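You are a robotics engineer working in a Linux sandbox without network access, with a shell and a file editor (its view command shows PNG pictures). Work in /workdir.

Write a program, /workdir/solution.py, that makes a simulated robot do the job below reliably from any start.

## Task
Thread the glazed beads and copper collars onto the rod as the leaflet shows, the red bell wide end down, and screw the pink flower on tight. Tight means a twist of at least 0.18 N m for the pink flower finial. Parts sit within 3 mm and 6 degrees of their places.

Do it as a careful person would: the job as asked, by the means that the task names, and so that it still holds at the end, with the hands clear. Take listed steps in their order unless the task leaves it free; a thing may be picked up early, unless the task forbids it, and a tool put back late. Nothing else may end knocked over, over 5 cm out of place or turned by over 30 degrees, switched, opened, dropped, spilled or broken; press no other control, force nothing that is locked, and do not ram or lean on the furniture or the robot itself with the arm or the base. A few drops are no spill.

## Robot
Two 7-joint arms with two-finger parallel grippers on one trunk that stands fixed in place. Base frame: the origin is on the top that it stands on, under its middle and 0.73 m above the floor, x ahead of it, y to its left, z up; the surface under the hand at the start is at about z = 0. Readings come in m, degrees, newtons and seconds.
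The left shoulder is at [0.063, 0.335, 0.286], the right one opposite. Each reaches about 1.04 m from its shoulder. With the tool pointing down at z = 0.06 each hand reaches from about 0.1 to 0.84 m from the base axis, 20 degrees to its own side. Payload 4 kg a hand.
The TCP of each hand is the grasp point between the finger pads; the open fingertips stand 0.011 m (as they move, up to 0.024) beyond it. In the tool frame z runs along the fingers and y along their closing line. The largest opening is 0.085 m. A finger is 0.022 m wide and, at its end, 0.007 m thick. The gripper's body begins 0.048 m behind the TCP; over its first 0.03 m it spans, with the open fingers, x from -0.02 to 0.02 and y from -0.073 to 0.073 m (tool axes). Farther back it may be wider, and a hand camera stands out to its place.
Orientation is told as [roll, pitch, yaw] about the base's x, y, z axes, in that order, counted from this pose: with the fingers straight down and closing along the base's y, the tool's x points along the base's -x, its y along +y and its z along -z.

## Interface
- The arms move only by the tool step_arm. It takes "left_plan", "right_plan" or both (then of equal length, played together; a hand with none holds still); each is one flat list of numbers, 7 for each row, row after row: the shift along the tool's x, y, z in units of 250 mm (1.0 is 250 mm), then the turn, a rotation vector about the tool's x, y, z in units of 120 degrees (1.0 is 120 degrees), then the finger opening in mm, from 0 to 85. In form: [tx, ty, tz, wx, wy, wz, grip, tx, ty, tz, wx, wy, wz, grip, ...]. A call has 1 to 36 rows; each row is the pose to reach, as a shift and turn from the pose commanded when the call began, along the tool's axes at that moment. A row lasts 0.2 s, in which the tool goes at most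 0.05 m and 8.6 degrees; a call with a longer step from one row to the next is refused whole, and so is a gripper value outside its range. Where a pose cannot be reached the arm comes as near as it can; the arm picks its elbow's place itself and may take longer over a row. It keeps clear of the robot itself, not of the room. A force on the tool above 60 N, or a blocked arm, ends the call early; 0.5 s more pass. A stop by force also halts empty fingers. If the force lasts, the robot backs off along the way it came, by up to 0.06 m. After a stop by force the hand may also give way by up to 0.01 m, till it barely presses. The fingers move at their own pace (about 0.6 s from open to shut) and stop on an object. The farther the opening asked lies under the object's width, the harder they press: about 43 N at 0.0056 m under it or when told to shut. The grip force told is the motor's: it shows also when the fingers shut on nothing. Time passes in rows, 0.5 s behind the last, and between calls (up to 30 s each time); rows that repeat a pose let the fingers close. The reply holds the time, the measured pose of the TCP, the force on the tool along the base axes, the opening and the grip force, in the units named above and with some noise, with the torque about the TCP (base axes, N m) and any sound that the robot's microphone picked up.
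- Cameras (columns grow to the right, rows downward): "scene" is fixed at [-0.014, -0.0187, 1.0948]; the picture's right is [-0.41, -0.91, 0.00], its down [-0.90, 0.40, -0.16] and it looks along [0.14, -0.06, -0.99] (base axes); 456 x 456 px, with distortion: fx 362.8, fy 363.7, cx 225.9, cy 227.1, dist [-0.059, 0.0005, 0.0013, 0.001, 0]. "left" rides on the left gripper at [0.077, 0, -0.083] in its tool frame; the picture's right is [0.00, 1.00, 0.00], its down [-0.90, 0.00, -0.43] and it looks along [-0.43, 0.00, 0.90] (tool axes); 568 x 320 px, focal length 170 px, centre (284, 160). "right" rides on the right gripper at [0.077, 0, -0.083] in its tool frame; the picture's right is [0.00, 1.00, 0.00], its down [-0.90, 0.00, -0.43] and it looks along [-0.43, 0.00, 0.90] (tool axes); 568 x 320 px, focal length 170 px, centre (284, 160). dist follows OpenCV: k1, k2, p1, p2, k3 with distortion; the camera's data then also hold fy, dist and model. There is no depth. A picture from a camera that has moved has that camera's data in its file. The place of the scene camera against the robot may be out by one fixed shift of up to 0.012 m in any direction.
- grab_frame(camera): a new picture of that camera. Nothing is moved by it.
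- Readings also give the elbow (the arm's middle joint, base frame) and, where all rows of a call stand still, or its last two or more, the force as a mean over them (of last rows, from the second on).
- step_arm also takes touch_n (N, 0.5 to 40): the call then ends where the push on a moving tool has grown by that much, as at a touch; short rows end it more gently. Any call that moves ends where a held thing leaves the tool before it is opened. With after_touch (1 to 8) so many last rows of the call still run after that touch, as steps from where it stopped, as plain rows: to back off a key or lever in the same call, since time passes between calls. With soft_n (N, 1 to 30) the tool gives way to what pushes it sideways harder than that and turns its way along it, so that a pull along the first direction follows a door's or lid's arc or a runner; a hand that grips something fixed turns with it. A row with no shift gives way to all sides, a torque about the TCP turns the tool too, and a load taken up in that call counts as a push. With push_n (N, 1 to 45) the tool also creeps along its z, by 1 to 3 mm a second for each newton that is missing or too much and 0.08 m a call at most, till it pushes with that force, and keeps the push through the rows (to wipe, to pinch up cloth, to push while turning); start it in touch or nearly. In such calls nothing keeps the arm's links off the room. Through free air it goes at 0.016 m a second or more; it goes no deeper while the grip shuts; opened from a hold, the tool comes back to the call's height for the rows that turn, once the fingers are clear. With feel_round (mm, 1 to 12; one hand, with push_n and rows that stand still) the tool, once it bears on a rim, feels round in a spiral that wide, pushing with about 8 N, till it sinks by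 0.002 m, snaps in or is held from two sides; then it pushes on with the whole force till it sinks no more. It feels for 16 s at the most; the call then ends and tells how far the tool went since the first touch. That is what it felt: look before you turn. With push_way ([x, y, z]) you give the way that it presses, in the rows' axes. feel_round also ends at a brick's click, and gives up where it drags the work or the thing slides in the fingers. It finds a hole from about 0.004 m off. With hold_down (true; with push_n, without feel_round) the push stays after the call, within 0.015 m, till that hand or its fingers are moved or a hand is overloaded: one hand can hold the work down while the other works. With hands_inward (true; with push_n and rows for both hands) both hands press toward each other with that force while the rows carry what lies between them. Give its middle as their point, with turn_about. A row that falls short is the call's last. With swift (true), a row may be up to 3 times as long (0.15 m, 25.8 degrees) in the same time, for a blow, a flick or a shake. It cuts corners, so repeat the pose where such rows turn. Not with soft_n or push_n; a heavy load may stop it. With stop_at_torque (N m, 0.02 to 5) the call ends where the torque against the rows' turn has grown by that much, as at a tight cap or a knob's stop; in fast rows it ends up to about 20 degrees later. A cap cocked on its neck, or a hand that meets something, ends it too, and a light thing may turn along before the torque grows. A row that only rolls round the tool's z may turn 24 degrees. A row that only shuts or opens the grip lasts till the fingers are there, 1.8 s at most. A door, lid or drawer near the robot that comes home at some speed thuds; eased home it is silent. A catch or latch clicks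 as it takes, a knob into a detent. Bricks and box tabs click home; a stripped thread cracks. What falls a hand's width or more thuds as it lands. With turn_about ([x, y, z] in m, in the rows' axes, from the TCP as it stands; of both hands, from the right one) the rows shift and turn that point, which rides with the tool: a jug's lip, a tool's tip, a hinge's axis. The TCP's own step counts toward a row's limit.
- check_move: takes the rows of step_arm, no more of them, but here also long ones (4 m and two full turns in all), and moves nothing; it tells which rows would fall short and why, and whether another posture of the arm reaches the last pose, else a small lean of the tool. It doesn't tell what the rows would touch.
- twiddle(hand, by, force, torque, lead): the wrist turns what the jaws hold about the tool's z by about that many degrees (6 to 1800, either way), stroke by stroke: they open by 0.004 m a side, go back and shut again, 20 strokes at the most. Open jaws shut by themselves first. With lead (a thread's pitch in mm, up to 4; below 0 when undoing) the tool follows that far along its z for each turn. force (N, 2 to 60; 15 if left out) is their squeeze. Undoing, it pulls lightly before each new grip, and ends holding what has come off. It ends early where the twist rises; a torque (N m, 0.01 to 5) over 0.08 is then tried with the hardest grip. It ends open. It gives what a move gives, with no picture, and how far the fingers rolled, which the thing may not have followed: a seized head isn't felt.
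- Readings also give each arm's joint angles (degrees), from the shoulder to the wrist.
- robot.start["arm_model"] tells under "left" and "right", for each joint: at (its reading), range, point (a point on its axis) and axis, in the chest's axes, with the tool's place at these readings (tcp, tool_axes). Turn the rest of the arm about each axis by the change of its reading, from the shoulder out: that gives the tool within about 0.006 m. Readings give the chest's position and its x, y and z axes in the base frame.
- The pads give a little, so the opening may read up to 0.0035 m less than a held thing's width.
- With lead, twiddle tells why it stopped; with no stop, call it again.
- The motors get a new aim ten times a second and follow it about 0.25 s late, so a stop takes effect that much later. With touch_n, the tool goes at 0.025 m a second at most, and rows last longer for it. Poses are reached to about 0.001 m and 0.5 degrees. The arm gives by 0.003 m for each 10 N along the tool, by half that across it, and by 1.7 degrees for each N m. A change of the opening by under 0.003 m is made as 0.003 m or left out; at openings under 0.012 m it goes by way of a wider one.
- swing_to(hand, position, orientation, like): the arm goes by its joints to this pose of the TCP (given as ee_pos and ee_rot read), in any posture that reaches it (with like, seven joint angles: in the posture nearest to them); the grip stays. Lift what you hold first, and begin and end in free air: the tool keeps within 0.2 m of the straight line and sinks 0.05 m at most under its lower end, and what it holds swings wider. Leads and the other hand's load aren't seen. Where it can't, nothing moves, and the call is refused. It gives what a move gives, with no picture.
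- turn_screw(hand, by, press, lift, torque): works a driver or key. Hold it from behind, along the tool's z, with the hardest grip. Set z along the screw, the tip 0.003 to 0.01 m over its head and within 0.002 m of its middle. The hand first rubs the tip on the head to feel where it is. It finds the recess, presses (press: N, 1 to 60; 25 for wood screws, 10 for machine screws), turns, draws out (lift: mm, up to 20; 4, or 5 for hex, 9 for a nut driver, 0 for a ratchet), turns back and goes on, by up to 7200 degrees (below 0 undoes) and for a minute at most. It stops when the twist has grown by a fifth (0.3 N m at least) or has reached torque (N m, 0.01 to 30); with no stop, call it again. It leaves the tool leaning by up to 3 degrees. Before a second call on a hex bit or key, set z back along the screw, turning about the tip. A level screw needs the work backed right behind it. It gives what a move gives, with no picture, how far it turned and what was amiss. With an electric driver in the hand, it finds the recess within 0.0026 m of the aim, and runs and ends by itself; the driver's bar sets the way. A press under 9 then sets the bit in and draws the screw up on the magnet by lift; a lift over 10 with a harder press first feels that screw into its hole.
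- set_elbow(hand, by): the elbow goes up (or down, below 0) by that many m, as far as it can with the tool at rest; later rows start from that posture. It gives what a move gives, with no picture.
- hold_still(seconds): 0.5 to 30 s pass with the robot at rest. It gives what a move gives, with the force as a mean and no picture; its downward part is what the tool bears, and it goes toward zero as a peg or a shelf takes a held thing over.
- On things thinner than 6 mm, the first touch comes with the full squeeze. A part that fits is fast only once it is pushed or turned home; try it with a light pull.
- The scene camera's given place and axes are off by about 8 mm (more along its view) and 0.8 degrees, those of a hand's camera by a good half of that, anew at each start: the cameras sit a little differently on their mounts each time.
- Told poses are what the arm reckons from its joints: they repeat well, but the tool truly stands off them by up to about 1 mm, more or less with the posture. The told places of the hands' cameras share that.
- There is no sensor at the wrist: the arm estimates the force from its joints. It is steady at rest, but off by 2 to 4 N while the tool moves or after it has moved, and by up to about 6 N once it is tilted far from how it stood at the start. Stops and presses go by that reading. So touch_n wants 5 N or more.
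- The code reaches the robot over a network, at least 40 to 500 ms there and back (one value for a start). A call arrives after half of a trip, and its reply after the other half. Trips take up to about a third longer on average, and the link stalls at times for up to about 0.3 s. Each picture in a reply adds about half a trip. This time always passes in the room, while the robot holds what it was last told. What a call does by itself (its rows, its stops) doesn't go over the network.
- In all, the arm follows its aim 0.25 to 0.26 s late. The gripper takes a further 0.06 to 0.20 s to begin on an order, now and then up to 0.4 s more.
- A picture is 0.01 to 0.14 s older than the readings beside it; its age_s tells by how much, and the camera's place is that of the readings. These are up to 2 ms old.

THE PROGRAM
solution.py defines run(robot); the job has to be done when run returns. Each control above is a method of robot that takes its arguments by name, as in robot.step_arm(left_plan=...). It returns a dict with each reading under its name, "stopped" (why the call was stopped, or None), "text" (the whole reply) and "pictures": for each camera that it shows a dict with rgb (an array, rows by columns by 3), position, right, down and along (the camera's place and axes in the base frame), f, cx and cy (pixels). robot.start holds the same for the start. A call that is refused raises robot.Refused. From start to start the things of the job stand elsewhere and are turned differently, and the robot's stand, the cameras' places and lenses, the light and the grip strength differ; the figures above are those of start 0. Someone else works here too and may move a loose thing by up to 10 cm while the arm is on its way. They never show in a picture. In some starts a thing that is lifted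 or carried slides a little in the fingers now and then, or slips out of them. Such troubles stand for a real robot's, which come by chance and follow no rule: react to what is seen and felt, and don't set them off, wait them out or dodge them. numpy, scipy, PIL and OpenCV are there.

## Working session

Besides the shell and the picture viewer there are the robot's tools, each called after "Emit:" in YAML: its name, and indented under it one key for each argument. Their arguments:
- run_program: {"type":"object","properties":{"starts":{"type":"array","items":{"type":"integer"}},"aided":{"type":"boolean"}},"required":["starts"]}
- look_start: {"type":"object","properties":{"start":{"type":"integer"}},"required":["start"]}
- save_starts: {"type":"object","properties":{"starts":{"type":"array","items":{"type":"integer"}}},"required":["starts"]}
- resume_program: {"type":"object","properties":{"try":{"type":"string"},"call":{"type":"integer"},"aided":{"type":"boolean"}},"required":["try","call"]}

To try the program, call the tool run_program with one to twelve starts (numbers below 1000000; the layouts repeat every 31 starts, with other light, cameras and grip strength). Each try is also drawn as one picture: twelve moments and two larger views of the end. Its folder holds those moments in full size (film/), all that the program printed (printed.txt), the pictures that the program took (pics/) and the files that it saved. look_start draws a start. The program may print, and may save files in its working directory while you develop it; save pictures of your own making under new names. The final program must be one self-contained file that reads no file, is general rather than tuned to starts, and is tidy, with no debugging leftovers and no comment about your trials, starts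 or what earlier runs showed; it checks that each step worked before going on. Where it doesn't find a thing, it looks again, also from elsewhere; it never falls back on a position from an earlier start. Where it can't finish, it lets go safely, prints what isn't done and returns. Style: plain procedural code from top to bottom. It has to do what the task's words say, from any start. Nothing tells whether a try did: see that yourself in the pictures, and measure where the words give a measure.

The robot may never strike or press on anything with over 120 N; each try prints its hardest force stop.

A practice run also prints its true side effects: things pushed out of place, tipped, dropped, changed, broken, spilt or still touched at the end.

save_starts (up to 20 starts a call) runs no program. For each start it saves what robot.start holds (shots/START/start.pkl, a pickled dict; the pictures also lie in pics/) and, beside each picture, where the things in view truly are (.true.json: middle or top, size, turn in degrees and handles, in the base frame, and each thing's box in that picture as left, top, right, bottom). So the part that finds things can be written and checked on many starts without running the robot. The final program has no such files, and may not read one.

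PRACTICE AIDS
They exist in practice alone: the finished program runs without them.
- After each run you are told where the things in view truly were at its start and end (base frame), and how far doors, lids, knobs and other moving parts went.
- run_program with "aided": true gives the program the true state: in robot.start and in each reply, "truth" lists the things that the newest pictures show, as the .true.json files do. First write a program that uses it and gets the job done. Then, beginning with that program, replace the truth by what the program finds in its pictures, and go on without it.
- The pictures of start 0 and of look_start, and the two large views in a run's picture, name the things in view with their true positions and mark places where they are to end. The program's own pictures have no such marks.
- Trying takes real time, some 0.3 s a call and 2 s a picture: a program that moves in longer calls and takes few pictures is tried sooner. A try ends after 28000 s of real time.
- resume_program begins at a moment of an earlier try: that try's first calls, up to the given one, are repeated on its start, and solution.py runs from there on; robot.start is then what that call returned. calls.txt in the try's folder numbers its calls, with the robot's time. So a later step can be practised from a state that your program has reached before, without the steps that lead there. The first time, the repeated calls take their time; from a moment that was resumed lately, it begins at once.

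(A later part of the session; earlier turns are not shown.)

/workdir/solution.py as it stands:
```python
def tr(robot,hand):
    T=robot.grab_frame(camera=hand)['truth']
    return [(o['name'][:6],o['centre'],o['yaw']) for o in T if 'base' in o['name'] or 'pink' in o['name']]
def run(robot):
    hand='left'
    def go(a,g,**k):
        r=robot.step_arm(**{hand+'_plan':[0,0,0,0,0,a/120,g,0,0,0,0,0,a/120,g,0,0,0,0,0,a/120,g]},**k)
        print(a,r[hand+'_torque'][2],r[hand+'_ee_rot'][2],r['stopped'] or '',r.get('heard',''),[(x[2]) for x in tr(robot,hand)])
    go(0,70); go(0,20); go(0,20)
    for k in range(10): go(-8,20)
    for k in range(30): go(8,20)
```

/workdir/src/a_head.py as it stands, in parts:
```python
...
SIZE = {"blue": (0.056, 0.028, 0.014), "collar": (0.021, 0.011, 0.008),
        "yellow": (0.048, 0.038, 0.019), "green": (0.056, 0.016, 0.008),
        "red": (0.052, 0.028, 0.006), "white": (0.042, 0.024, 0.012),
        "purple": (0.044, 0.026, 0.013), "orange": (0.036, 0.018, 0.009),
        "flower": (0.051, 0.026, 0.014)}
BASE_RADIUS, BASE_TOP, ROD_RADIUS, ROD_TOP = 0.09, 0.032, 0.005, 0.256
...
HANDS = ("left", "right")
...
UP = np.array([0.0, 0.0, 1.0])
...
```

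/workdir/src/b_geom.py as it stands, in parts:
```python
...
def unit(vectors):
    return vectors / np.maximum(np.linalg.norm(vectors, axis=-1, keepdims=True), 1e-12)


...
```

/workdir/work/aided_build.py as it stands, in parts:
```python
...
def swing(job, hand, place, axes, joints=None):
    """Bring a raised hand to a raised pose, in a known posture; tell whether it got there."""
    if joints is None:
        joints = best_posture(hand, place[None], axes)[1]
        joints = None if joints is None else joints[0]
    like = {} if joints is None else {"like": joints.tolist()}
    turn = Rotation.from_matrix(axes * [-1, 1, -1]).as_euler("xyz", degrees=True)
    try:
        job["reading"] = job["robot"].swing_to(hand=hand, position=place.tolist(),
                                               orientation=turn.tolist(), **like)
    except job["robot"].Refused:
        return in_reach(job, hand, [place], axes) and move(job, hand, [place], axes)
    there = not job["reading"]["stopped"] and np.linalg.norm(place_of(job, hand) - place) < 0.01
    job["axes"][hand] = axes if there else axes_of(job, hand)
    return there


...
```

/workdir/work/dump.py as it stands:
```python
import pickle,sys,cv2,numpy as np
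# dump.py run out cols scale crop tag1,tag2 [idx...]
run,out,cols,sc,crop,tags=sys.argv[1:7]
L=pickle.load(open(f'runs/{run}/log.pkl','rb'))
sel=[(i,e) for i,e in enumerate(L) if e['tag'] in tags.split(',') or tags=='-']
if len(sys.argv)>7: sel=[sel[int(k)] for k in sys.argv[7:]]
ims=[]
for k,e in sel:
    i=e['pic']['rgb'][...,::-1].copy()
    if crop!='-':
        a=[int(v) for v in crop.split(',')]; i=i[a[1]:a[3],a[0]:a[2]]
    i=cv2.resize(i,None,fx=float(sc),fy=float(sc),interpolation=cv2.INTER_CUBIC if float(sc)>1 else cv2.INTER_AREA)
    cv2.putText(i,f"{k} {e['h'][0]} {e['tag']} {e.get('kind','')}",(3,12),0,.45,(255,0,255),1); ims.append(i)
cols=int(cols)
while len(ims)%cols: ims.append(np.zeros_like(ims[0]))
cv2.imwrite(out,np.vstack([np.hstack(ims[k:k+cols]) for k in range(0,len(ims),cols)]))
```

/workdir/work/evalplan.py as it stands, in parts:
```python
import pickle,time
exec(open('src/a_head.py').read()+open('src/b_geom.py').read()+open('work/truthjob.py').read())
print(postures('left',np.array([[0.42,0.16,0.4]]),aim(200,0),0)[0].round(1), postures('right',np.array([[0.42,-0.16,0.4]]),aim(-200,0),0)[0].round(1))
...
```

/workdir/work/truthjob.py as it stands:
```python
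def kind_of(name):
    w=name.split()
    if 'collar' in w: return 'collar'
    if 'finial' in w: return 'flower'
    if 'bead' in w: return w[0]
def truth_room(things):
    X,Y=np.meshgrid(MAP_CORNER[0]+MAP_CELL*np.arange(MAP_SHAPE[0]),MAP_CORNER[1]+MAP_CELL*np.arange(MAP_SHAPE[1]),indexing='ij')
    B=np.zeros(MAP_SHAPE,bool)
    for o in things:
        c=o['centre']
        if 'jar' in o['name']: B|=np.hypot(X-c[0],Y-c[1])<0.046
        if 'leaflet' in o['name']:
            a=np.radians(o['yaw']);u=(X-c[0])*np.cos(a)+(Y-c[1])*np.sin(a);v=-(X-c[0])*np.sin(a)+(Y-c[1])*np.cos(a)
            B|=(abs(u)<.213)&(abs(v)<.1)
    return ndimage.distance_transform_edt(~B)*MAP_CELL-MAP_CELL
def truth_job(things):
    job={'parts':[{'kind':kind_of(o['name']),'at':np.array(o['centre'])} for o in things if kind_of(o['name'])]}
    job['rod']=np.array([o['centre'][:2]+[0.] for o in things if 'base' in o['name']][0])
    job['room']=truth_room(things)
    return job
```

Emit:
resume_program:
  try: "008_start0"
  call: 286
  aided: true

```text
start 0: the program ran to its end; ended at 766 s after 86 calls; force stops 0; side effects: totem finial is still touched; picture: runs/009_start0/film.png
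truly, at the start (base frame, m): blue fluted bead middle [0.134, -0.063, 0.014], turned 145.0 degrees; copper collar middle [0.357, -0.592, 0.006], turned 58.0 degrees; yellow round bead middle [0.167, -0.316, 0.019], turned 52.0 degrees; green flat bead middle [0.378, 0.037, 0.008], turned -175.0 degrees; red bell bead middle [0.41, -0.355, 0.014], turned 19.0 degrees; white grooved bead middle [0.189, 0.235, 0.012], turned 23.0 degrees; copper collar middle [0.269, -0.368, 0.006], turned -124.0 degrees; purple barrel bead middle [0.305, -0.505, 0.013], turned -36.0 degrees; orange small bead middle [0.256, 0.062, 0.009], turned 12.0 degrees; pink flower finial middle [0.376, 0.163, 0.013], turned 114.0 degrees; totem leaflet middle [0.588, 0.111, 0.133], turned -86.0 degrees; glaze jar middle [0.645, -0.41, 0.053], turned -90.0 degrees; glaze jar middle [0.645, -0.525, 0.053], turned -104.0 degrees; glaze jar middle [0.63, -0.295, 0.053], turned -76.0 degrees; totem base middle [0.31, -0.195, 0.128], turned -90.0 degrees
truly, at the end (base frame, m): blue fluted bead middle [0.309, -0.195, 0.046], turned -97.0 degrees; yellow round bead middle [0.307, -0.195, 0.09], turned 121.0 degrees; green flat bead middle [0.308, -0.194, 0.117], turned 122.0 degrees; red bell bead middle [0.308, -0.195, 0.15], turned 16.0 degrees; white grooved bead middle [0.308, -0.194, 0.175], turned 159.0 degrees; purple barrel bead middle [0.308, -0.194, 0.211], turned -10.0 degrees; orange small bead middle [0.308, -0.195, 0.233], turned -61.0 degrees; pink flower finial middle [0.308, -0.194, 0.255], turned -72.0 degrees; totem base middle [0.308, -0.194, 0.128], turned -121.0 degrees; glaze jar middle [0.63, -0.295, 0.053], turned -76.0 degrees; totem leaflet middle [0.588, 0.111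, 0.133], turned -86.0 degrees
0 0.1 48.5   [56.0, -90.0]
0 0.12 48.5   [56.0, -90.0]
0 0.14 48.5   [56.0, -90.0]
-8 0.01 56.1   [63.0, -90.0]
-8 -0.09 64.2   [71.0, -90.0]
-8 -0.01 72.1   [79.0, -90.0]
-8 0.01 80.2   [87.0, -90.0]
-8 0.1 88.1   [95.0, -90.0]
-8 -0.02 96.2   [103.0, -90.0]
-8 0.2 104.1   [111.0, -90.0]
-8 0.1 112.3   [120.0, -90.0]
-8 0.0 120.3   [128.0, -90.0]
-8 0.01 128.4   [136.0, -90.0]
8 0.13 120.6   [128.0, -90.0]
8 0.07 112.4   [120.0, -90.0]
8 0.18 104.4   [112.0, -90.0]
8 0.06 96.5   [104.0, -90.0]
8 0.01 88.5   [96.0, -90.0]
8 0.04 80.7   [89.0, -90.0]
8 0.09 72.5   [81.0, -90.0]
8 0.12 64.7   [73.0, -90.0]
8 0.14 56.5   [65.0, -90.0]
8 0.17 48.7   [57.0, -90.0]
8 0.12 40.7   [49.0, -90.0]
8 0.19 32.8   [41.0, -90.0]
8 0.27 24.8   [34.0, -90.0]
8 0.35 16.8   [26.0, -90.0]
8 0.25 9.0   [19.0, -90.0]
8 -0.12 0.4   [19.0, -90.0]
8 0.35 -7.1   [15.0, -90.0]
8 0.32 -15.2   [6.0, -90.0]
8 0.26 -22.9   [-1.0, -90.0]
8 0.36 -30.9   [-9.0, -90.0]
8 0.49 -38.9   [-17.0, -90.0]
8 0.61 -47.0   [-25.0, -91.0]
8 0.31 -55.1   [-33.0, -92.0]
8 0.57 -63.0   [-41.0, -93.0]
8 0.29 -71.0   [-48.0, -97.0]
8 0.81 -78.4   [-55.0, -104.0]
8 0.53 -86.6   [-62.0, -111.0]
8 0.65 -94.6   [-70.0, -119.0]
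8 0.93 -95.6   [-71.0, -120.0]
8 0.48 -96.8   [-72.0, -121.0]
```

```bash
cd /workdir; cat > work/e1.py <<'E'
import numpy as np
def tr(robot,hand):
    T=robot.grab_frame(camera=hand)['truth']
    return [int(o['yaw']) for o in T if 'base' in o['name'] or 'pink' in o['name']]
def run(robot):
    hand='left'
    def go(a,g,**k):
        r=robot.step_arm(**{hand+'_plan':[0,0,0,0,0,a/120,g,0,0,0,0,0,a/120,g,0,0,0,0,0,a/120,g]},**k)
        t=np.mean([robot.hold_still(seconds=0.5)[hand+'_torque'][2] for _ in range(3)])
        print('%d:%.2f/%.2f%s'%(a,r[hand+'_torque'][2],t,tr(robot,hand)),r['stopped'] or '',r.get('heard',''),end=';')
    go(0,70); go(2,70); go(2,70); go(-2,70); go(-2,70); go(0,20); go(0,20)
    for k in range(14): go(4,20)
    go(0,70);go(0,20)
    robot.hold_still(seconds=20)
    for k in range(22): go(-4,20)
E
cp work/e1.py solution.py
```

```text
(no output)
```

Emit:
resume_program:
  try: "008_start0"
  call: 286
  aided: true

```text
start 0: the program ran to its end; ended at 956 s after 226 calls; force stops 0; side effects: totem finial is still touched; picture: runs/010_start0/film.png
truly, at the start (base frame, m): blue fluted bead middle [0.134, -0.063, 0.014], turned 145.0 degrees; copper collar middle [0.357, -0.592, 0.006], turned 58.0 degrees; yellow round bead middle [0.167, -0.316, 0.019], turned 52.0 degrees; green flat bead middle [0.378, 0.037, 0.008], turned -175.0 degrees; red bell bead middle [0.41, -0.355, 0.014], turned 19.0 degrees; white grooved bead middle [0.189, 0.235, 0.012], turned 23.0 degrees; copper collar middle [0.269, -0.368, 0.006], turned -124.0 degrees; purple barrel bead middle [0.305, -0.505, 0.013], turned -36.0 degrees; orange small bead middle [0.256, 0.062, 0.009], turned 12.0 degrees; pink flower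 finial middle [0.376, 0.163, 0.013], turned 114.0 degrees; totem leaflet middle [0.588, 0.111, 0.133], turned -86.0 degrees; glaze jar middle [0.645, -0.41, 0.053], turned -90.0 degrees; glaze jar middle [0.645, -0.525, 0.053], turned -104.0 degrees; glaze jar middle [0.63, -0.295, 0.053], turned -76.0 degrees; totem base middle [0.31, -0.195, 0.128], turned -90.0 degrees
truly, at the end (base frame, m): blue fluted bead middle [0.311, -0.195, 0.046], turned -65.0 degrees; yellow round bead middle [0.309, -0.196, 0.09], turned 154.0 degrees; green flat bead middle [0.31, -0.194, 0.117], turned 156.0 degrees; red bell bead middle [0.31, -0.195, 0.15], turned 50.0 degrees; white grooved bead middle [0.309, -0.194, 0.176], turned -167.0 degrees; purple barrel bead middle [0.31, -0.195, 0.212], turned 25.0 degrees; orange small bead middle [0.31, -0.195, 0.234], turned -26.0 degrees; pink flower finial middle [0.31, -0.195, 0.256], turned 102.0 degrees; totem base middle [0.31, -0.195, 0.128], turned -90.0 degrees; glaze jar middle [0.63, -0.295, 0.053], turned -76.0 degrees; totem leaflet middle [0.588, 0.111, 0.133], turned -86.0 degrees
0:0.10/0.10[56, -90]  ;2:0.10/0.10[56, -90]  ;2:0.13/0.12[56, -90]  ;-2:0.11/0.11[56, -90]  ;-2:0.12/0.13[56, -90]  ;0:0.16/0.13[55, -90]  ;0:0.07/0.08[56, -90]  ;4:0.17/0.18[52, -90]  ;4:0.26/0.25[48, -90]  ;4:0.38/0.14[44, -90]  ;4:0.25/0.11[40, -90]  ;4:0.29/0.15[37, -90]  ;4:0.03/0.05[33, -90]  ;4:0.37/0.11[29, -90]  ;4:0.44/0.16[26, -90]  ;4:0.37/0.29[23, -90]  ;4:0.46/0.11[21, -90]  ;4:0.22/0.01[21, -90]  ;4:0.01/-0.03[21, -90]  ;4:0.31/0.18[18, -90]  ;4:0.31/0.19[15, -90]  ;0:0.00/0.00[15, -90]  ;0:0.01/0.05[15, -90]  ;-4:-0.11/-0.05[18, -90]  ;-4:-0.15/0.02[22, -90]  ;-4:-0.18/-0.02[27, -90]  ;-4:-0.01/0.09[30, -90]  ;-4:-0.07/0.04[34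, -90]  ;-4:-0.16/-0.00[39, -90]  ;-4:-0.14/-0.03[42, -90]  ;-4:0.01/0.09[46, -90]  ;-4:-0.05/0.08[50, -90]  ;-4:0.00/0.05[54, -90]  ;-4:-0.04/0.08[58, -90]  ;-4:0.12/0.11[62, -90]  ;-4:0.11/0.10[66, -90]  ;-4:0.00/0.10[70, -90]  ;-4:0.02/0.18[74, -90]  ;-4:0.12/0.15[78, -90]  ;-4:0.04/0.05[82, -90]  ;-4:-0.17/-0.10[86, -90]  ;-4:-0.14/-0.08[90, -90]  ;-4:-0.05/-0.06[94, -90]  ;-4:-0.01/0.00[98, -90]  ;-4:-0.05/-0.03[102, -90]  ;
```

```bash
cd /workdir; cat > work/e1.py <<'E'
import numpy as np
def tr(robot,hand):
    T=robot.grab_frame(camera=hand)['truth']
    return [(int(o['yaw']),o['centre']) for o in T if 'base' in o['name'] or 'pink' in o['name']]
def run(robot):
    hand='left'
    for tq,by in ((0.35,90),(0.35,90),(0.4,60),(0.4,60),(0.45,60),(0.45,40),(0.5,40),(0.6,40)):
        r=robot.twiddle(hand=hand,by=by,force=20,torque=tq,lead=1.25)
        print(tq,by,r['clock'],r.get('fingers rolled'),r.get('strokes'),(r['stopped'] or '')[:60],r.get('heard',''),r[hand+'_ee_pos'],tr(robot,hand))
E
cp work/e1.py solution.py
```

```text
(no output)
```

Emit:
resume_program:
  try: "008_start0"
  call: 286
  aided: true

```text
start 0: the program ran to its end; ended at 799 s after 16 calls; force stops 0; side effects: none; picture: runs/011_start0/film.png
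truly, at the start (base frame, m): blue fluted bead middle [0.134, -0.063, 0.014], turned 145.0 degrees; copper collar middle [0.357, -0.592, 0.006], turned 58.0 degrees; yellow round bead middle [0.167, -0.316, 0.019], turned 52.0 degrees; green flat bead middle [0.378, 0.037, 0.008], turned -175.0 degrees; red bell bead middle [0.41, -0.355, 0.014], turned 19.0 degrees; white grooved bead middle [0.189, 0.235, 0.012], turned 23.0 degrees; copper collar middle [0.269, -0.368, 0.006], turned -124.0 degrees; purple barrel bead middle [0.305, -0.505, 0.013], turned -36.0 degrees; orange small bead middle [0.256, 0.062, 0.009], turned 12.0 degrees; pink flower finial middle [0.376, 0.163, 0.013], turned 114.0 degrees; totem leaflet middle [0.588, 0.111, 0.133], turned -86.0 degrees; glaze jar middle [0.645, -0.41, 0.053], turned -90.0 degrees; glaze jar middle [0.645, -0.525, 0.053], turned -104.0 degrees; glaze jar middle [0.63, -0.295, 0.053], turned -76.0 degrees; totem base middle [0.31, -0.195, 0.128], turned -90.0 degrees
truly, at the end (base frame, m): blue fluted bead middle [0.31, -0.194, 0.046], turned -68.0 degrees; yellow round bead middle [0.309, -0.194, 0.09], turned 151.0 degrees; green flat bead middle [0.31, -0.193, 0.117], turned 152.0 degrees; red bell bead middle [0.31, -0.194, 0.15], turned 46.0 degrees; white grooved bead middle [0.309, -0.193, 0.175], turned -171.0 degrees; purple barrel bead middle [0.31, -0.193, 0.211], turned 21.0 degrees; orange small bead middle [0.309, -0.194, 0.233], turned -31.0 degrees; pink flower finial middle [0.309, -0.193, 0.255], turned -42.0 degrees; totem base middle [0.309, -0.193, 0.128], turned -93.0 degrees; glaze jar middle [0.63, -0.295, 0.053], turned -76.0 degrees; totem leaflet middle [0.588, 0.111, 0.133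], turned -86.0 degrees
0.35 90 709.8 28.0 2 the twist at the wrist rose to the torque asked for  [0.3098, -0.1949, 0.2675] [(21, [0.31, -0.195, 0.255]), (-90, [0.31, -0.195, 0.128])]
0.35 90 722.2 1.0 2 the twist at the wrist rose to the torque asked for  [0.3098, -0.1949, 0.2676] [(14, [0.31, -0.195, 0.255]), (-90, [0.31, -0.195, 0.128])]
0.4 60 734.6 1.0 2 the twist at the wrist rose to the torque asked for  [0.3099, -0.1949, 0.2677] [(6, [0.31, -0.195, 0.255]), (-90, [0.31, -0.195, 0.128])]
0.4 60 747.0 1.0 2 the twist at the wrist rose to the torque asked for  [0.31, -0.1948, 0.2681] [(-3, [0.31, -0.195, 0.255]), (-90, [0.31, -0.195, 0.128])]
0.45 60 759.4 1.0 2 the twist at the wrist rose to the torque asked for  [0.31, -0.1948, 0.2681] [(-9, [0.31, -0.195, 0.255]), (-90, [0.31, -0.195, 0.128])]
0.45 40 771.7 1.0 2 the twist at the wrist rose to the torque asked for  [0.3098, -0.1948, 0.2682] [(-14, [0.31, -0.195, 0.255]), (-90, [0.31, -0.195, 0.128])]
0.5 40 784.3 1.0 2 the twist at the wrist rose to the torque asked for  [0.3097, -0.1943, 0.2685] [(-22, [0.31, -0.194, 0.255]), (-91, [0.31, -0.194, 0.128])]
0.6 40 798.1 16.0 2 the twist at the wrist rose to the torque asked for  [0.3101, -0.1945, 0.2682] [(-42, [0.309, -0.193, 0.255]), (-93, [0.309, -0.193, 0.128])]
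```

```bash
cd /workdir; python work/dump.py 007_start19 work/a.png 4 3 214,135,354,245 shut; python work/dump.py 007_start19 work/b.png 2 3 184,0,384,260 final,screw 1 2
```

```text
(no output)
```

View /workdir/work/a.png

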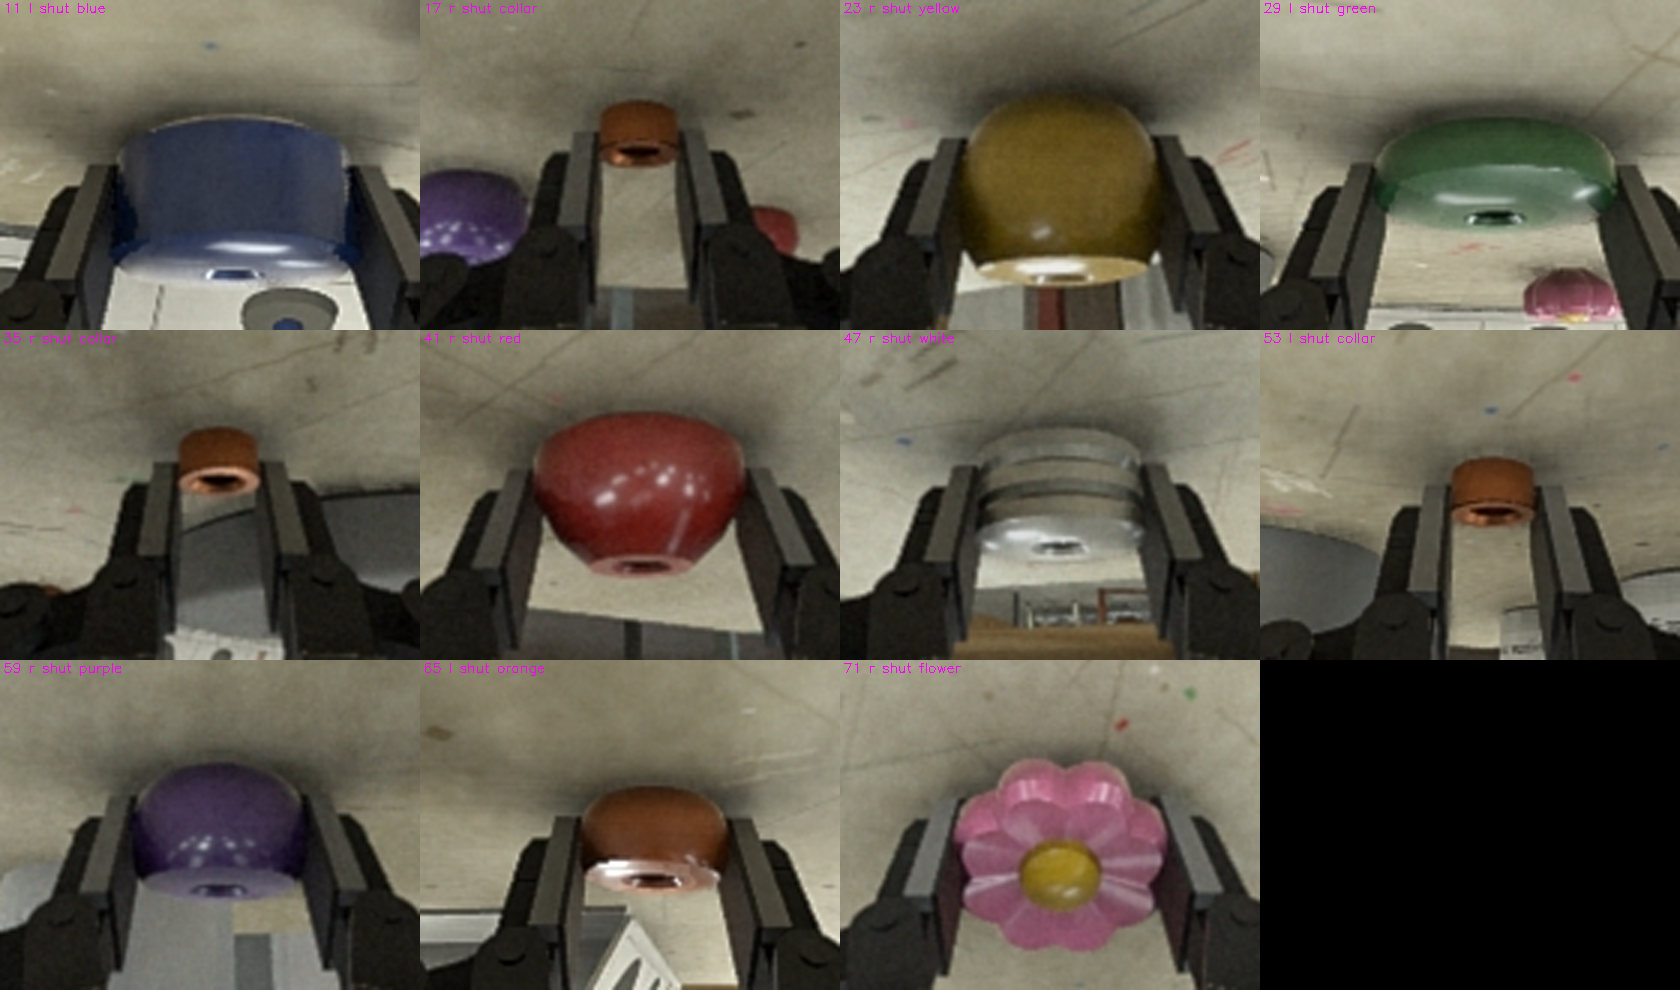

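View /workdir/work/b.png

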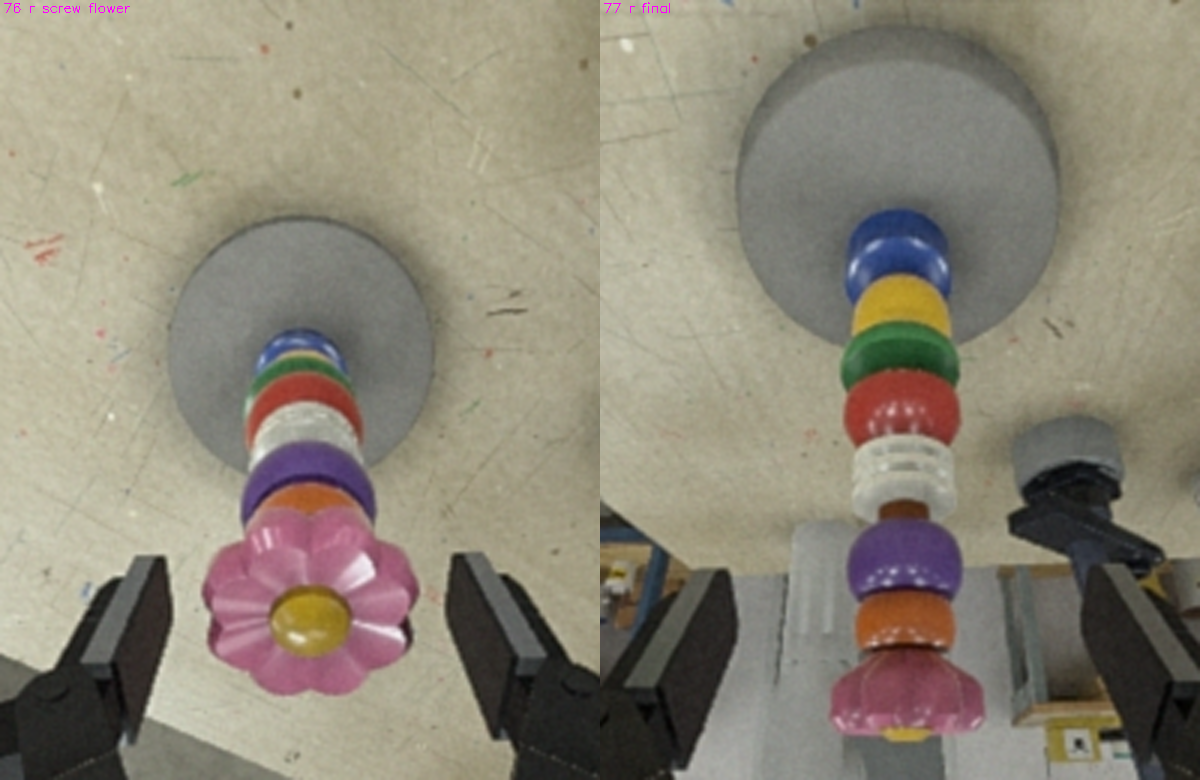

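```bash
cd /workdir; cat > src/c_fit.py <<'E'


# ---------------------------------------------------------------- pictures and outlines

def view_of(job, hand, picture):
    """A hand camera's picture with what is needed to measure in it."""
    rgb = np.asarray(picture["rgb"], np.float32)
    view = {"hand": hand, "rgb": rgb, "tone": rgb @ TONES.T, "f": picture["f"],
            "middle": np.array([picture["cx"], picture["cy"]]) - 0.5,
            "told_at": np.array(picture["position"]),
            "told_axes": Rotation.from_matrix(np.column_stack(
                [picture["right"], picture["down"], picture["along"]])).as_matrix()}
    return mounted(view, job["mount"][hand])


def mounted(view, mount):
    """The view with its camera shifted and turned from the told place, in the camera's axes."""
    return dict(view, at=view["told_at"] + view["told_axes"] @ mount[:3],
                axes=view["told_axes"] @ Rotation.from_rotvec(mount[3:]).as_matrix())


def project(view, points):
    local = (points - view["at"]) @ view["axes"]
    return view["middle"] + view["f"] * local[..., :2] / np.maximum(local[..., 2:], 1e-3)


def cast(view, pixels, height):
    """Where the lines of sight through pixels meet a level plane."""
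    flat = (pixels - view["middle"]) / view["f"]
    rays = np.concatenate([flat, np.ones_like(flat[..., :1])], -1) @ view["axes"].T
    return view["at"] + rays * (height - view["at"][2]) / np.minimum(rays[..., 2:], -1e-3)


def sample(image, pixels):
    """The image's values at pixels, which come in rows and columns; 0 outside of it."""
    return cv2.remap(image, pixels.astype(np.float32), None, cv2.INTER_LINEAR)


def in_picture(view, pixels, margin):
    size = np.array(view["rgb"].shape[1::-1])
    return np.all((pixels > margin) & (pixels < size - 1 - margin), -1)


def across(axis):
    """Two unit vectors square to an axis and to each other."""
    first = unit(np.cross(axis, np.eye(3)[np.argmin(np.abs(axis))]))
    return np.array([first, np.cross(axis, first)])


def rings(thing, profile):
    """Points on a round thing, from its (height, radius) pairs in mm."""
    turn = np.radians(np.arange(0, 360, 7.5))
    circle = np.column_stack([np.cos(turn), np.sin(turn)]) @ across(thing["up"])
    foot = thing["at"] - thing["up"] * SIZE[thing["kind"]][1] / 2
    return np.vstack([foot + (z * thing["up"] + r * circle) / 1000 for z, r in profile])


def hull(view, points, count):
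    """So many points spread along the outline of a convex thing, and its normals in the picture."""
    pixels = project(view, points)
    corners = cv2.convexHull(pixels.astype(np.float32), returnPoints=False)[:, 0]
    corners = np.append(corners, corners[0])
    sides = np.diff(pixels[corners], axis=0)
    run = np.append(0, np.cumsum(np.linalg.norm(sides, axis=1)))
    stops = (np.arange(count) + 0.5) * run[-1] / count
    on = np.column_stack([np.interp(stops, run, points[corners, i]) for i in range(3)])
    return on, unit(sides[np.searchsorted(run, stops) - 1][:, ::-1] * [1, -1])


def outline(view, thing):
    """Points where a thing shows an edge in this view, and the edges' normals."""
    kind, sight = thing["kind"], unit(view["at"] - thing["at"])
    pieces = [hull(view, rings(thing, PROFILE[kind]), 64)]
    if kind == "base":
        shaft = thing["at"] + np.linspace(thing["bare"], ROD_TOP - 0.002, 40)[:, None] * thing["up"]
        shaft -= thing["up"] * BASE_TOP / 2
        radius = np.where(shaft[:, 2:] > ROD_SHOULDER, THREAD_RADIUS, ROD_RADIUS)
        for side in (1, -1):
            way = side * unit(np.cross(thing["up"], sight))
            normal = unit(project(view, shaft + 0.001 * way) - project(view, shaft))
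            lengthwise = unit(np.diff(project(view, shaft[[0, -1]]), axis=0))
            pieces.append((shaft + radius * way,
                           unit(normal - lengthwise * (normal @ lengthwise.T))))
    elif sight @ thing["up"] > 0.45:
        pieces += [hull(view, rings(thing, [ring]), 24) for ring in MARKS[kind]]
    points, normals = (np.vstack(both) for both in zip(*pieces))
    seen = in_picture(view, project(view, points), 3)
    return points[seen], normals[seen]


def edges(view, pixels, normals, reach):
    """How far along each normal the clearest edge lies (px), and how clear it is."""
    steps = np.arange(-reach - 1, reach + 1.1, 0.5)
    tones = sample(view["tone"], pixels[:, None] + steps[:, None] * normals[:, None])
    change = np.linalg.norm(tones[:, 2:] - tones[:, :-2], axis=-1)
    rows, steps = np.arange(len(pixels)), steps[1:-1]
    best = 1 + np.argmax((change / (1 + (steps / reach) ** 2))[:, 1:-1], axis=1)
    before, peak, after = (change[rows, best + i] for i in (-1, 0, 1))
    lean = 0.5 * (after - before) / np.maximum(2 * peak - before - after, 1e-3)
    return steps[best] + 0.5 * np.clip(lean, -1, 1), peak


def fit(views, thing, slack, tilt=0.0, reaches=(5, 3, 2, 2)):
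    """Move a thing till its outline lies on the edges in the views.

    slack tells how far it may be off along x, y and z, and tilt by what angle. The result's
    "match" is the share of the outline that ends up on a clear edge."""
    thing = dict(thing, match=0.0)
    spread = np.maximum(np.append(slack, np.full(2, np.radians(tilt))), 1e-6)
    gone, hinges = np.zeros(5), across(thing["up"])
    for reach in reaches:
        rates, offsets, clear = [], [], []
        for view in views:
            points, normals = outline(view, thing)
            if len(points) == 0:
                return thing
            pixels = project(view, points)
            moves = list(np.eye(3)) + [np.cross(hinge, points - thing["at"]) for hinge in hinges]
            rates.append(np.column_stack([np.sum((project(view, points + 1e-5 * move) - pixels)
                                                 * normals, 1) / 1e-5 for move in moves]))
            offset, change = edges(view, pixels, normals, reach)
            offsets.append(offset)
            clear.append(np.clip(change / CLEAR_EDGE, 0, 1) ** 2)
        rates, offsets, clear = np.vstack(rates), np.hstack(offsets), np.hstack(clear)
        step = np.zeros(5)
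        for scale in reach * np.array([1.0, 0.5, 0.25, 0.25]):
            weight = clear / (1 + ((offsets - rates @ step) / scale) ** 2) ** 2
            step = np.linalg.solve(rates.T * weight @ rates + np.diag(spread ** -2),
                                   rates.T @ (weight * offsets) - gone / spread ** 2)
        gone += step
        thing.update(at=thing["at"] + step[:3],
                     up=Rotation.from_rotvec(step[3:] @ hinges).apply(thing["up"]),
                     match=np.mean(clear * (np.abs(offsets - rates @ step) < 0.8)))
    return thing
E
cat > work/vconst.py <<'E'
PROFILE = {"blue": [(0,24),(1.5,27.5),(14,28),(24,27.5),(28,12)],
 "collar":[(0,10),(1,10.5),(10,10.5),(11,10)],
 "yellow":[(0,14),(6,20),(13,23),(19,24),(25,23.3),(32,21),(38,17)],
 "green":[(0,18),(3,26),(8,28),(12,26),(16,10)],
 "red":[(0,22),(3,25.5),(7,26),(14,23.5),(21,18.5),(28,12)],
 "white":[(0,19),(1.5,21),(22,21),(24,18)],
 "purple":[(0,15),(6,20.5),(13,22),(20,21),(26,16)],
 "orange":[(0,13),(4,17),(9,18),(14,17),(18,13)],
 "flower":[(0,12),(5,20),(11,25),(18,24.5),(22,20),(26,5)],
 "base":[(0,90),(30,90),(32,88)]}
SIZE["base"]=(0.18,0.032,0)
MARKS={k:[(1000*SIZE[k][1]-1.2,5.8)] for k in PROFILE}
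MARKS["flower"]=[(24,8.5)]
MARKS["white"].append((22.5,20.5))
TONES=np.float32([[.2,.2,.2],[.7,-.7,0],[.4,.4,-.8]])
CLEAR_EDGE=8.0
ROD_SHOULDER,THREAD_RADIUS=0.241,0.004
E
cat > work/vlib.py <<'E'
import pickle,glob,time,os
for f in ['src/a_head.py','work/vconst.py','src/b_geom.py','src/c_fit.py','src/c_find.py','work/truthjob.py']:
    if os.path.exists('/workdir/'+f): exec(open('/workdir/'+f).read())
np.set_printoptions(precision=2,suppress=True,linewidth=200)
def load(run): return pickle.load(open(f'/workdir/runs/{run}/log.pkl','rb'))
def tthings(T):
    out=[]
    for o in T:
        k=kind_of(o['name'])
        if k: out.append(dict(kind=k,at=np.array(o['centre']),up=UP,tilt=o['tilt']))
        elif 'base' in o['name']: out.append(dict(kind='base',at=np.array(o['centre'][:2]+[0.016]),up=UP,bare=0.05,tilt=o['tilt']))
    for t in out:
        if t['kind']!='base' and t['at'][2]<SIZE[t['kind']][1]/2+0.001: t['at'][2]=SIZE[t['kind']][1]/2
    return out
def draw(view,things,S=5,R=45,centre=None,extra=None):
    c=project(view,things[0]['at']) if centre is None else centre
    M=np.float32([[S,0,S*R-S*c[0]],[0,S,S*R-S*c[1]]])
    im=cv2.warpAffine(view['rgb'][...,::-1].astype(np.uint8),M,(2*R*S,2*R*S),flags=cv2.INTER_CUBIC)
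    for t in things:
        p,n=outline(view,t)
        for q in project(view,p)@M[:,:2].T+M[:,2]: cv2.circle(im,(int(q[0]*8),int(q[1]*8)),8,(0,255,0),-1,cv2.LINE_AA,3)
    if extra: cv2.putText(im,extra,(3,12),0,.45,(255,0,255),1)
    return im
def mont(ims,cols,out):
    ims=list(ims)
    while len(ims)%cols: ims.append(np.zeros_like(ims[0]))
    cv2.imwrite(out,np.vstack([np.hstack(ims[k:k+cols]) for k in range(0,len(ims),cols)]))
RUNS=['007_start%d'%s for s in (0,2,16,19,21,28)]
E
cat > work/cal0.py <<'E'
exec(open('/workdir/work/vlib.py').read())
M={}
for run in RUNS:
    L=load(run); job={'mount':{h:np.zeros(6) for h in HANDS}}
    for it in range(3):
      for h in HANDS:
        S=[]
        for e in L:
            if e['h']!=h or e['tag'] not in('survey','hover','stack'): continue
            v=view_of(job,h,e['pic'])
            for t in tthings(e['truth']):
                px=project(v,t['at'])
                if t['kind'] in('base','white') or t['at'][2]>0.02 or not in_picture(v,px,25) or px[1]>175: continue
                if it==0 and e['tag']!='survey': continue
                f=fit([v],t,[0.01,0.01,0])
                if f['match']>0.6: S.append((v,t['at'],project(v,f['at']),e['tag']))
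        def res(m): return np.concatenate([(project(mounted(v,m),a)-p)*min(1,np.linalg.norm(a-v['at'])/0.3) for v,a,p,_ in S])
        r=least_squares(res,job['mount'][h],loss='soft_l1',f_scale=0.3,x_scale=0.01); job['mount'][h]=r.x
        if it==2: print(run,h,len(S),r.x[:3]*1000,np.degrees(r.x[3:]),'rms %.2f'%(1.48*np.median(abs(r.fun))))
    M[run]=job['mount']
pickle.dump(M,open('/workdir/work/mounts.pkl','wb'))
E
time python work/cal0.py
```

```text
007_start0 left 25 [ -3.68   6.91 -11.9 ] [0.2  0.01 0.24] rms 0.22
007_start0 right 60 [-2.01 -0.27 -2.19] [-0.24 -0.    0.2 ] rms 0.21
007_start2 left 52 [ 3.97  2.25 -4.67] [ 0.17 -0.37 -0.22] rms 0.51
007_start2 right 42 [-4.14 -3.81 -6.63] [ 0.1  -0.01 -0.08] rms 0.46
007_start16 left 46 [-1.1  -2.58 -0.85] [-0.14  0.12  0.14] rms 0.42
007_start16 right 32 [-3.94 -1.07  5.58] [-0.   -0.21  0.12] rms 0.16
007_start19 left 41 [-5.07 -3.38 -0.44] [ 0.41 -0.3  -0.33] rms 0.17
007_start19 right 53 [-2.7   1.08 -6.77] [0.05 0.36 0.45] rms 0.27
007_start21 left 56 [  0.35 -10.68  -0.41] [ 0.03 -0.48  0.34] rms 0.36
007_start21 right 37 [ 1.18  2.33 -4.53] [0.27 0.13 0.02] rms 0.22
007_start28 left 39 [ 4.04  5.99 -1.48] [-0.19 -0.01 -0.33] rms 0.16
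007_start28 right 55 [ 3.89  3.44 -1.15] [ 0.11  0.24 -0.58] rms 0.27
real	0m6.520s
user	0m6.130s
sys	0m0.454s
```

```bash
cd /workdir; cat > work/q.py <<'E'
import pickle
for s in range(33):
    st=pickle.load(open(f'/workdir/shots/{s}/start.pkl','rb'))
    print(s,[(h[0],p['f'],p.get('fy'),p['cx'],p['cy'],p.get('dist'),p['rgb'].shape[:2],p.get('model')) for h,p in st['pictures'].items() if h!='scene'])
E
python work/q.py | cut -c1-220
```

```text
0 [('r', 170.1, None, 284.0, 160.0, None, (320, 568), None), ('l', 170.1, None, 284.0, 160.0, None, (320, 568), None)]
1 [('r', 170.1, None, 284.0, 160.0, None, (320, 568), None), ('l', 170.1, None, 284.0, 160.0, None, (320, 568), None)]
2 [('r', 170.1, None, 284.0, 160.0, None, (320, 568), None), ('l', 170.1, None, 284.0, 160.0, None, (320, 568), None)]
3 [('r', 170.1, None, 284.0, 160.0, None, (320, 568), None), ('l', 170.1, None, 284.0, 160.0, None, (320, 568), None)]
4 [('r', 170.1, None, 284.0, 160.0, None, (320, 568), None), ('l', 170.1, None, 284.0, 160.0, None, (320, 568), None)]
5 [('r', 170.1, None, 284.0, 160.0, None, (320, 568), None), ('l', 170.1, None, 284.0, 160.0, None, (320, 568), None)]
6 [('r', 170.1, None, 284.0, 160.0, None, (320, 568), None), ('l', 170.1, None, 284.0, 160.0, None, (320, 568), None)]
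7 [('r', 170.1, None, 284.0, 160.0, None, (320, 568), None), ('l', 170.1, None, 284.0, 160.0, None, (320, 568), None)]
8 [('r', 170.1, None, 284.0, 160.0, None, (320, 568), None), ('l', 170.1, None, 284.0, 160.0, None, (320, 568), None)]
9 [('r', 170.1, None, 284.0, 160.0, None, (320, 568), None), ('l', 170.1, None, 284.0, 160.0, None, (320, 568), None)]
10 [('r', 170.1, None, 284.0, 160.0, None, (320, 568), None), ('l', 170.1, None, 284.0, 160.0, None, (320, 568), None)]
11 [('r', 170.1, None, 284.0, 160.0, None, (320, 568), None), ('l', 170.1, None, 284.0, 160.0, None, (320, 568), None)]
12 [('r', 170.1, None, 284.0, 160.0, None, (320, 568), None), ('l', 170.1, None, 284.0, 160.0, None, (320, 568), None)]
13 [('r', 170.1, None, 284.0, 160.0, None, (320, 568), None), ('l', 170.1, None, 284.0, 160.0, None, (320, 568), None)]
14 [('r', 170.1, None, 284.0, 160.0, None, (320, 568), None), ('l', 170.1, None, 284.0, 160.0, None, (320, 568), None)]
15 [('r', 170.1, None, 284.0, 160.0, None, (320, 568), None), ('l', 170.1, None, 284.0, 160.0, None, (320, 568), None)]
16 [('r', 170.1, None, 284.0, 160.0, None, (320, 568), None), ('l', 170.1, None, 284.0, 160.0, None, (320, 568), None)]
17 [('r', 170.1, None, 284.0, 160.0, None, (320, 568), None), ('l', 170.1, None, 284.0, 160.0, None, (320, 568), None)]
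18 [('r', 170.1, None, 284.0, 160.0, None, (320, 568), None), ('l', 170.1, None, 284.0, 160.0, None, (320, 568), None)]
19 [('r', 170.1, None, 284.0, 160.0, None, (320, 568), None), ('l', 170.1, None, 284.0, 160.0, None, (320, 568), None)]
20 [('r', 170.1, None, 284.0, 160.0, None, (320, 568), None), ('l', 170.1, None, 284.0, 160.0, None, (320, 568), None)]
21 [('r', 170.1, None, 284.0, 160.0, None, (320, 568), None), ('l', 170.1, None, 284.0, 160.0, None, (320, 568), None)]
22 [('r', 170.1, None, 284.0, 160.0, None, (320, 568), None), ('l', 170.1, None, 284.0, 160.0, None, (320, 568), None)]
23 [('r', 170.1, None, 284.0, 160.0, None, (320, 568), None), ('l', 170.1, None, 284.0, 160.0, None, (320, 568), None)]
24 [('r', 170.1, None, 284.0, 160.0, None, (320, 568), None), ('l', 170.1, None, 284.0, 160.0, None, (320, 568), None)]
25 [('r', 170.1, None, 284.0, 160.0, None, (320, 568), None), ('l', 170.1, None, 284.0, 160.0, None, (320, 568), None)]
26 [('r', 170.1, None, 284.0, 160.0, None, (320, 568), None), ('l', 170.1, None, 284.0, 160.0, None, (320, 568), None)]
27 [('r', 170.1, None, 284.0, 160.0, None, (320, 568), None), ('l', 170.1, None, 284.0, 160.0, None, (320, 568), None)]
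28 [('r', 170.1, None, 284.0, 160.0, None, (320, 568), None), ('l', 170.1, None, 284.0, 160.0, None, (320, 568), None)]
29 [('r', 170.1, None, 284.0, 160.0, None, (320, 568), None), ('l', 170.1, None, 284.0, 160.0, None, (320, 568), None)]
30 [('r', 170.1, None, 284.0, 160.0, None, (320, 568), None), ('l', 170.1, None, 284.0, 160.0, None, (320, 568), None)]
31 [('r', 170.1, None, 284.0, 160.0, None, (320, 568), None), ('l', 170.1, None, 284.0, 160.0, None, (320, 568), None)]
32 [('r', 170.1, None, 284.0, 160.0, None, (320, 568), None), ('l', 170.1, None, 284.0, 160.0, None, (320, 568), None)]
```

```bash
cd /workdir; cat > work/cal1.py <<'E'
exec(open('/workdir/work/vlib.py').read())
M=pickle.load(open('/workdir/work/mounts.pkl','rb'))
for run in RUNS:
    L=load(run); job={'mount':M[run]}
    for h in HANDS:
        S=[]
        for e in L:
            if e['h']!=h or e['tag'] not in('survey','hover','stack'): continue
            v=view_of(job,h,e['pic'])
            for t in tthings(e['truth']):
                px=project(v,t['at'])
                if t['kind'] in('base','white') or t['at'][2]>0.02 or not in_picture(v,px,25) or px[1]>175: continue
                f=fit([v],t,[0.01,0.01,0])
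                if f['match']>0.6: S.append((v,t['at'],project(v,f['at']),e['tag']))
        def pr(v,m,a):
            v=mounted(v,m[:6]); l=(a-v['at'])@v['axes']; x=l[:2]/l[2]
            return v['middle']+m[8:10]*100+v['f']*(1+m[6])*x*(1+m[7]*(x@x))
        out=[]
        for use in ([],[6],[6,7],[6,7,8,9]):
            def full(x):
                m=np.zeros(10); m[:6]=x[:6]; m[use]=x[6:]; return m
            def res(x): return np.concatenate([(pr(v,full(x),a)-p)*min(1,np.linalg.norm(a-v['at'])/0.3) for v,a,p,_ in S])
            r=least_squares(res,np.append(job['mount'][h],np.zeros(len(use))),loss='soft_l1',f_scale=0.3,x_scale=0.01)
            out.append('%.2f %s'%(1.48*np.median(abs(r.fun)),r.x[6:]*100))
            if len(use)==2: keep=r.x
        print(run,h,*out,keep[:3]*1000,np.degrees(keep[3:6]))
E
time python work/cal1.py
```

```text
007_start0 left 0.21 [] 0.21 [0.26] 0.21 [ 0.26 -0.  ] 0.19 [0.08 0.14 0.54 0.33] [ -4.22   6.95 -12.39] [0.22 0.07 0.25]
007_start0 right 0.21 [] 0.22 [-0.24] 0.21 [-0.24  0.12] 0.20 [-0.33  0.13 -0.11  0.23] [-1.91 -0.37 -1.95] [-0.26 -0.02  0.2 ]
007_start2 left 0.51 [] 0.52 [-0.11] 0.49 [-0.1  0.1] 0.47 [-0.13  0.13  0.39  0.61] [ 3.52  2.22 -4.86] [ 0.16 -0.33 -0.21]
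007_start2 right 0.47 [] 0.42 [-0.61] 0.39 [-0.38 -0.22] 0.40 [-0.67  0.01  1.39 -2.16] [-4.12 -4.21 -5.18] [ 0.03  0.   -0.1 ]
007_start16 left 0.41 [] 0.33 [0.64] 0.31 [0.51 0.2 ] 0.31 [0.49 0.08 0.26 1.06] [-1.07 -2.05 -2.45] [-0.05  0.13  0.14]
007_start16 right 0.17 [] 0.17 [-0.05] 0.17 [-0.   0.1] 0.15 [0.01 0.1  0.19 0.05] [-3.93 -0.91  5.27] [ 0.01 -0.22  0.12]
007_start19 left 0.17 [] 0.16 [0.08] 0.16 [ 0.09 -0.02] 0.19 [ 0.02 -0.06 -0.05  0.66] [-5.03 -3.33 -0.64] [ 0.42 -0.3  -0.33]
007_start19 right 0.27 [] 0.26 [0.21] 0.25 [0.14 0.1 ] 0.23 [ 0.13  0.07 -0.03  0.47] [-2.9   1.28 -7.41] [0.07 0.38 0.45]
007_start21 left 0.34 [] 0.31 [0.84] 0.27 [0.67 0.55] 0.27 [ 0.66  0.54 -0.02  0.17] [  0.49 -10.03  -2.98] [ 0.15 -0.5   0.36]
007_start21 right 0.22 [] 0.21 [-0.44] 0.21 [-0.44 -0.  ] 0.20 [-0.45  0.12  0.44 -0.6 ] [ 1.09  1.89 -3.12] [0.21 0.15 0.01]
007_start28 left 0.17 [] 0.14 [-0.13] 0.14 [-0.18  0.07] 0.14 [-0.17  0.1  -0.24 -0.04] [ 4.    5.88 -1.23] [-0.22 -0.01 -0.33]
007_start28 right 0.26 [] 0.28 [-0.12] 0.26 [ 0.06 -0.26] 0.26 [ 0.07 -0.28 -0.17  0.  ] [ 4.1   3.3  -0.65] [ 0.09  0.21 -0.58]
real	0m4.282s
user	0m4.236s
sys	0m0.229s
```

```bash
cd /workdir; cat > work/prof.py <<'E'
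exec(open('/workdir/work/vlib.py').read())
M=pickle.load(open('/workdir/work/mounts.pkl','rb'))
V={k:[] for k in PROFILE}
for run in RUNS:
    L=load(run); job={'mount':M[run]}
    for e in L:
        if e['tag'] not in('hover','stack','shut','seat','rod'): continue
        v=view_of(job,e['h'],e['pic']); del v['rgb']; v['rgb']=v['tone']
        for t in tthings(e['truth']):
            px=project(v,t['at']); d=np.linalg.norm(t['at']-v['at'])
            own=t['kind']==e['kind'] and e['tag'] in('shut','rod') and d<0.15
            if t['tilt']>1: continue
            if t['kind']=='base':
                if e['tag']=='stack': V['base'].append([v,t,t['at'].copy()])
            elif own or (t['at'][2]<0.02 and in_picture(v,px,25) and px[1]<170 and d<0.26 and ((t['at']-v['at'])@v['axes'][:,2])>0.08): V[t['kind']].append([v,t,t['at'].copy()])
def sd(v,t,prof,E):
    p=project(v,rings(t,prof)); c=p[cv2.convexHull(p.astype(np.float32),returnPoints=False)[:,0]]
    s=np.roll(c,-1,0)-c; n=unit(s[:,::-1]*[1,-1]); n*=np.sign(np.mean(np.sum((c-c.mean(0))*n,1)))
    return (E@n.T-np.sum(c*n,1)).max(1)
for k,W in V.items():
    W=W[::max(1,len(W)//36)]
    for it in range(4):
        D=[];H=[]
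        for w in W:
            v,t,a=w; f=fit([v],dict(t,at=a),[0.0003]*3,reaches=(3,2,2)); w[1]=f
            p,n=hull(v,rings(f,PROFILE[k]),64); px=project(v,p); o,c=edges(v,px,n,2); g=(c>6)&in_picture(v,px,3)
            if f['match']>0.3: D.append((v,f,(px+o[:,None]*n)[g]))
            if k!='base' and unit(v['at']-f['at'])[2]>0.45:
              hh=[]
              for m in MARKS[k]:
                p,n=hull(v,rings(f,[m]),24); px=project(v,p); o,c=edges(v,px,n,2); hh.append((px+o[:,None]*n)[c>6])
              H.append((v,f,hh))
        z=[p[0] for p in PROFILE[k]]; r0=np.array([p[1] for p in PROFILE[k]],float)
        r=least_squares(lambda r:np.concatenate([sd(v,t,list(zip(z,r)),E) for v,t,E in D]+[(r-r0)*0.5]),r0,loss='cauchy',f_scale=0.4,diff_step=0.004,max_nfev=6)
        PROFILE[k]=[(a,round(float(b),1)) for a,b in zip(z,r.x)]
        if k!='base':
          for j in range(len(MARKS[k])):
            q=least_squares(lambda m:np.concatenate([sd(v,t,[m],E[j]) for v,t,E in H if len(E[j])]),MARKS[k][j],loss='cauchy',f_scale=0.4,diff_step=0.004,max_nfev=6)
            MARKS[k][j]=tuple(round(float(x),1) for x in q.x)
    print(k,len(W),PROFILE[k],MARKS[k],'rms %.2f'%(1.48*np.median(abs(r.fun))),'match %.2f'%np.median([w[1]['match'] for w in W]),flush=True)
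open('/workdir/work/vconst.py','a').write('PROFILE=%r\nMARKS=%r\n'%(PROFILE,MARKS))
E
time python work/prof.py
```

```text
blue 24 [(0, 23.5), (1.5, 26.8), (14, 27.7), (24, 28.4), (28, 11.0)] [(26.7, 5.4)] rms 0.95 match 0.51
collar 50 [(0, 9.7), (1, 10.4), (10, 10.1), (11, 10.1)] [(9.7, 5.5)] rms 0.39 match 0.86
yellow 27 [(0, 15.7), (6, 22.1), (13, 23.5), (19, 23.4), (25, 23.3), (32, 22.2), (38, 17.0)] [(36.9, 5.5)] rms 0.70 match 0.66
green 26 [(0, 18.0), (3, 26.7), (8, 27.9), (12, 27.8), (16, 8.7)] [(14.4, 5.5)] rms 0.71 match 0.55
red 27 [(0, 22.9), (3, 26.0), (7, 26.0), (14, 23.9), (21, 19.6), (28, 12.3)] [(27.0, 5.3)] rms 0.55 match 0.82
white 27 [(0, 17.5), (1.5, 20.6), (22, 20.8), (24, 17.9)] [(22.7, 5.4), (22.0, 21.1)] rms 0.73 match 0.55
purple 35 [(0, 15.9), (6, 20.5), (13, 21.4), (20, 20.9), (26, 17.0)] [(24.9, 5.4)] rms 0.57 match 0.69
orange 40 [(0, 14.1), (4, 17.0), (9, 17.7), (14, 17.2), (18, 14.4)] [(16.7, 5.6)] rms 0.51 match 0.84
flower 29 [(0, 10.9), (5, 18.8), (11, 25.0), (18, 24.4), (22, 23.3), (26, 5.0)] [(22.4, 9.3)] rms 1.24 match 0.43
base 60 [(0, 89.1), (30, 84.0), (32, 76.5)] [(30.8, 5.8)] rms 0.91 match 0.42
real	0m11.802s
user	0m12.640s
sys	0m0.803s
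```

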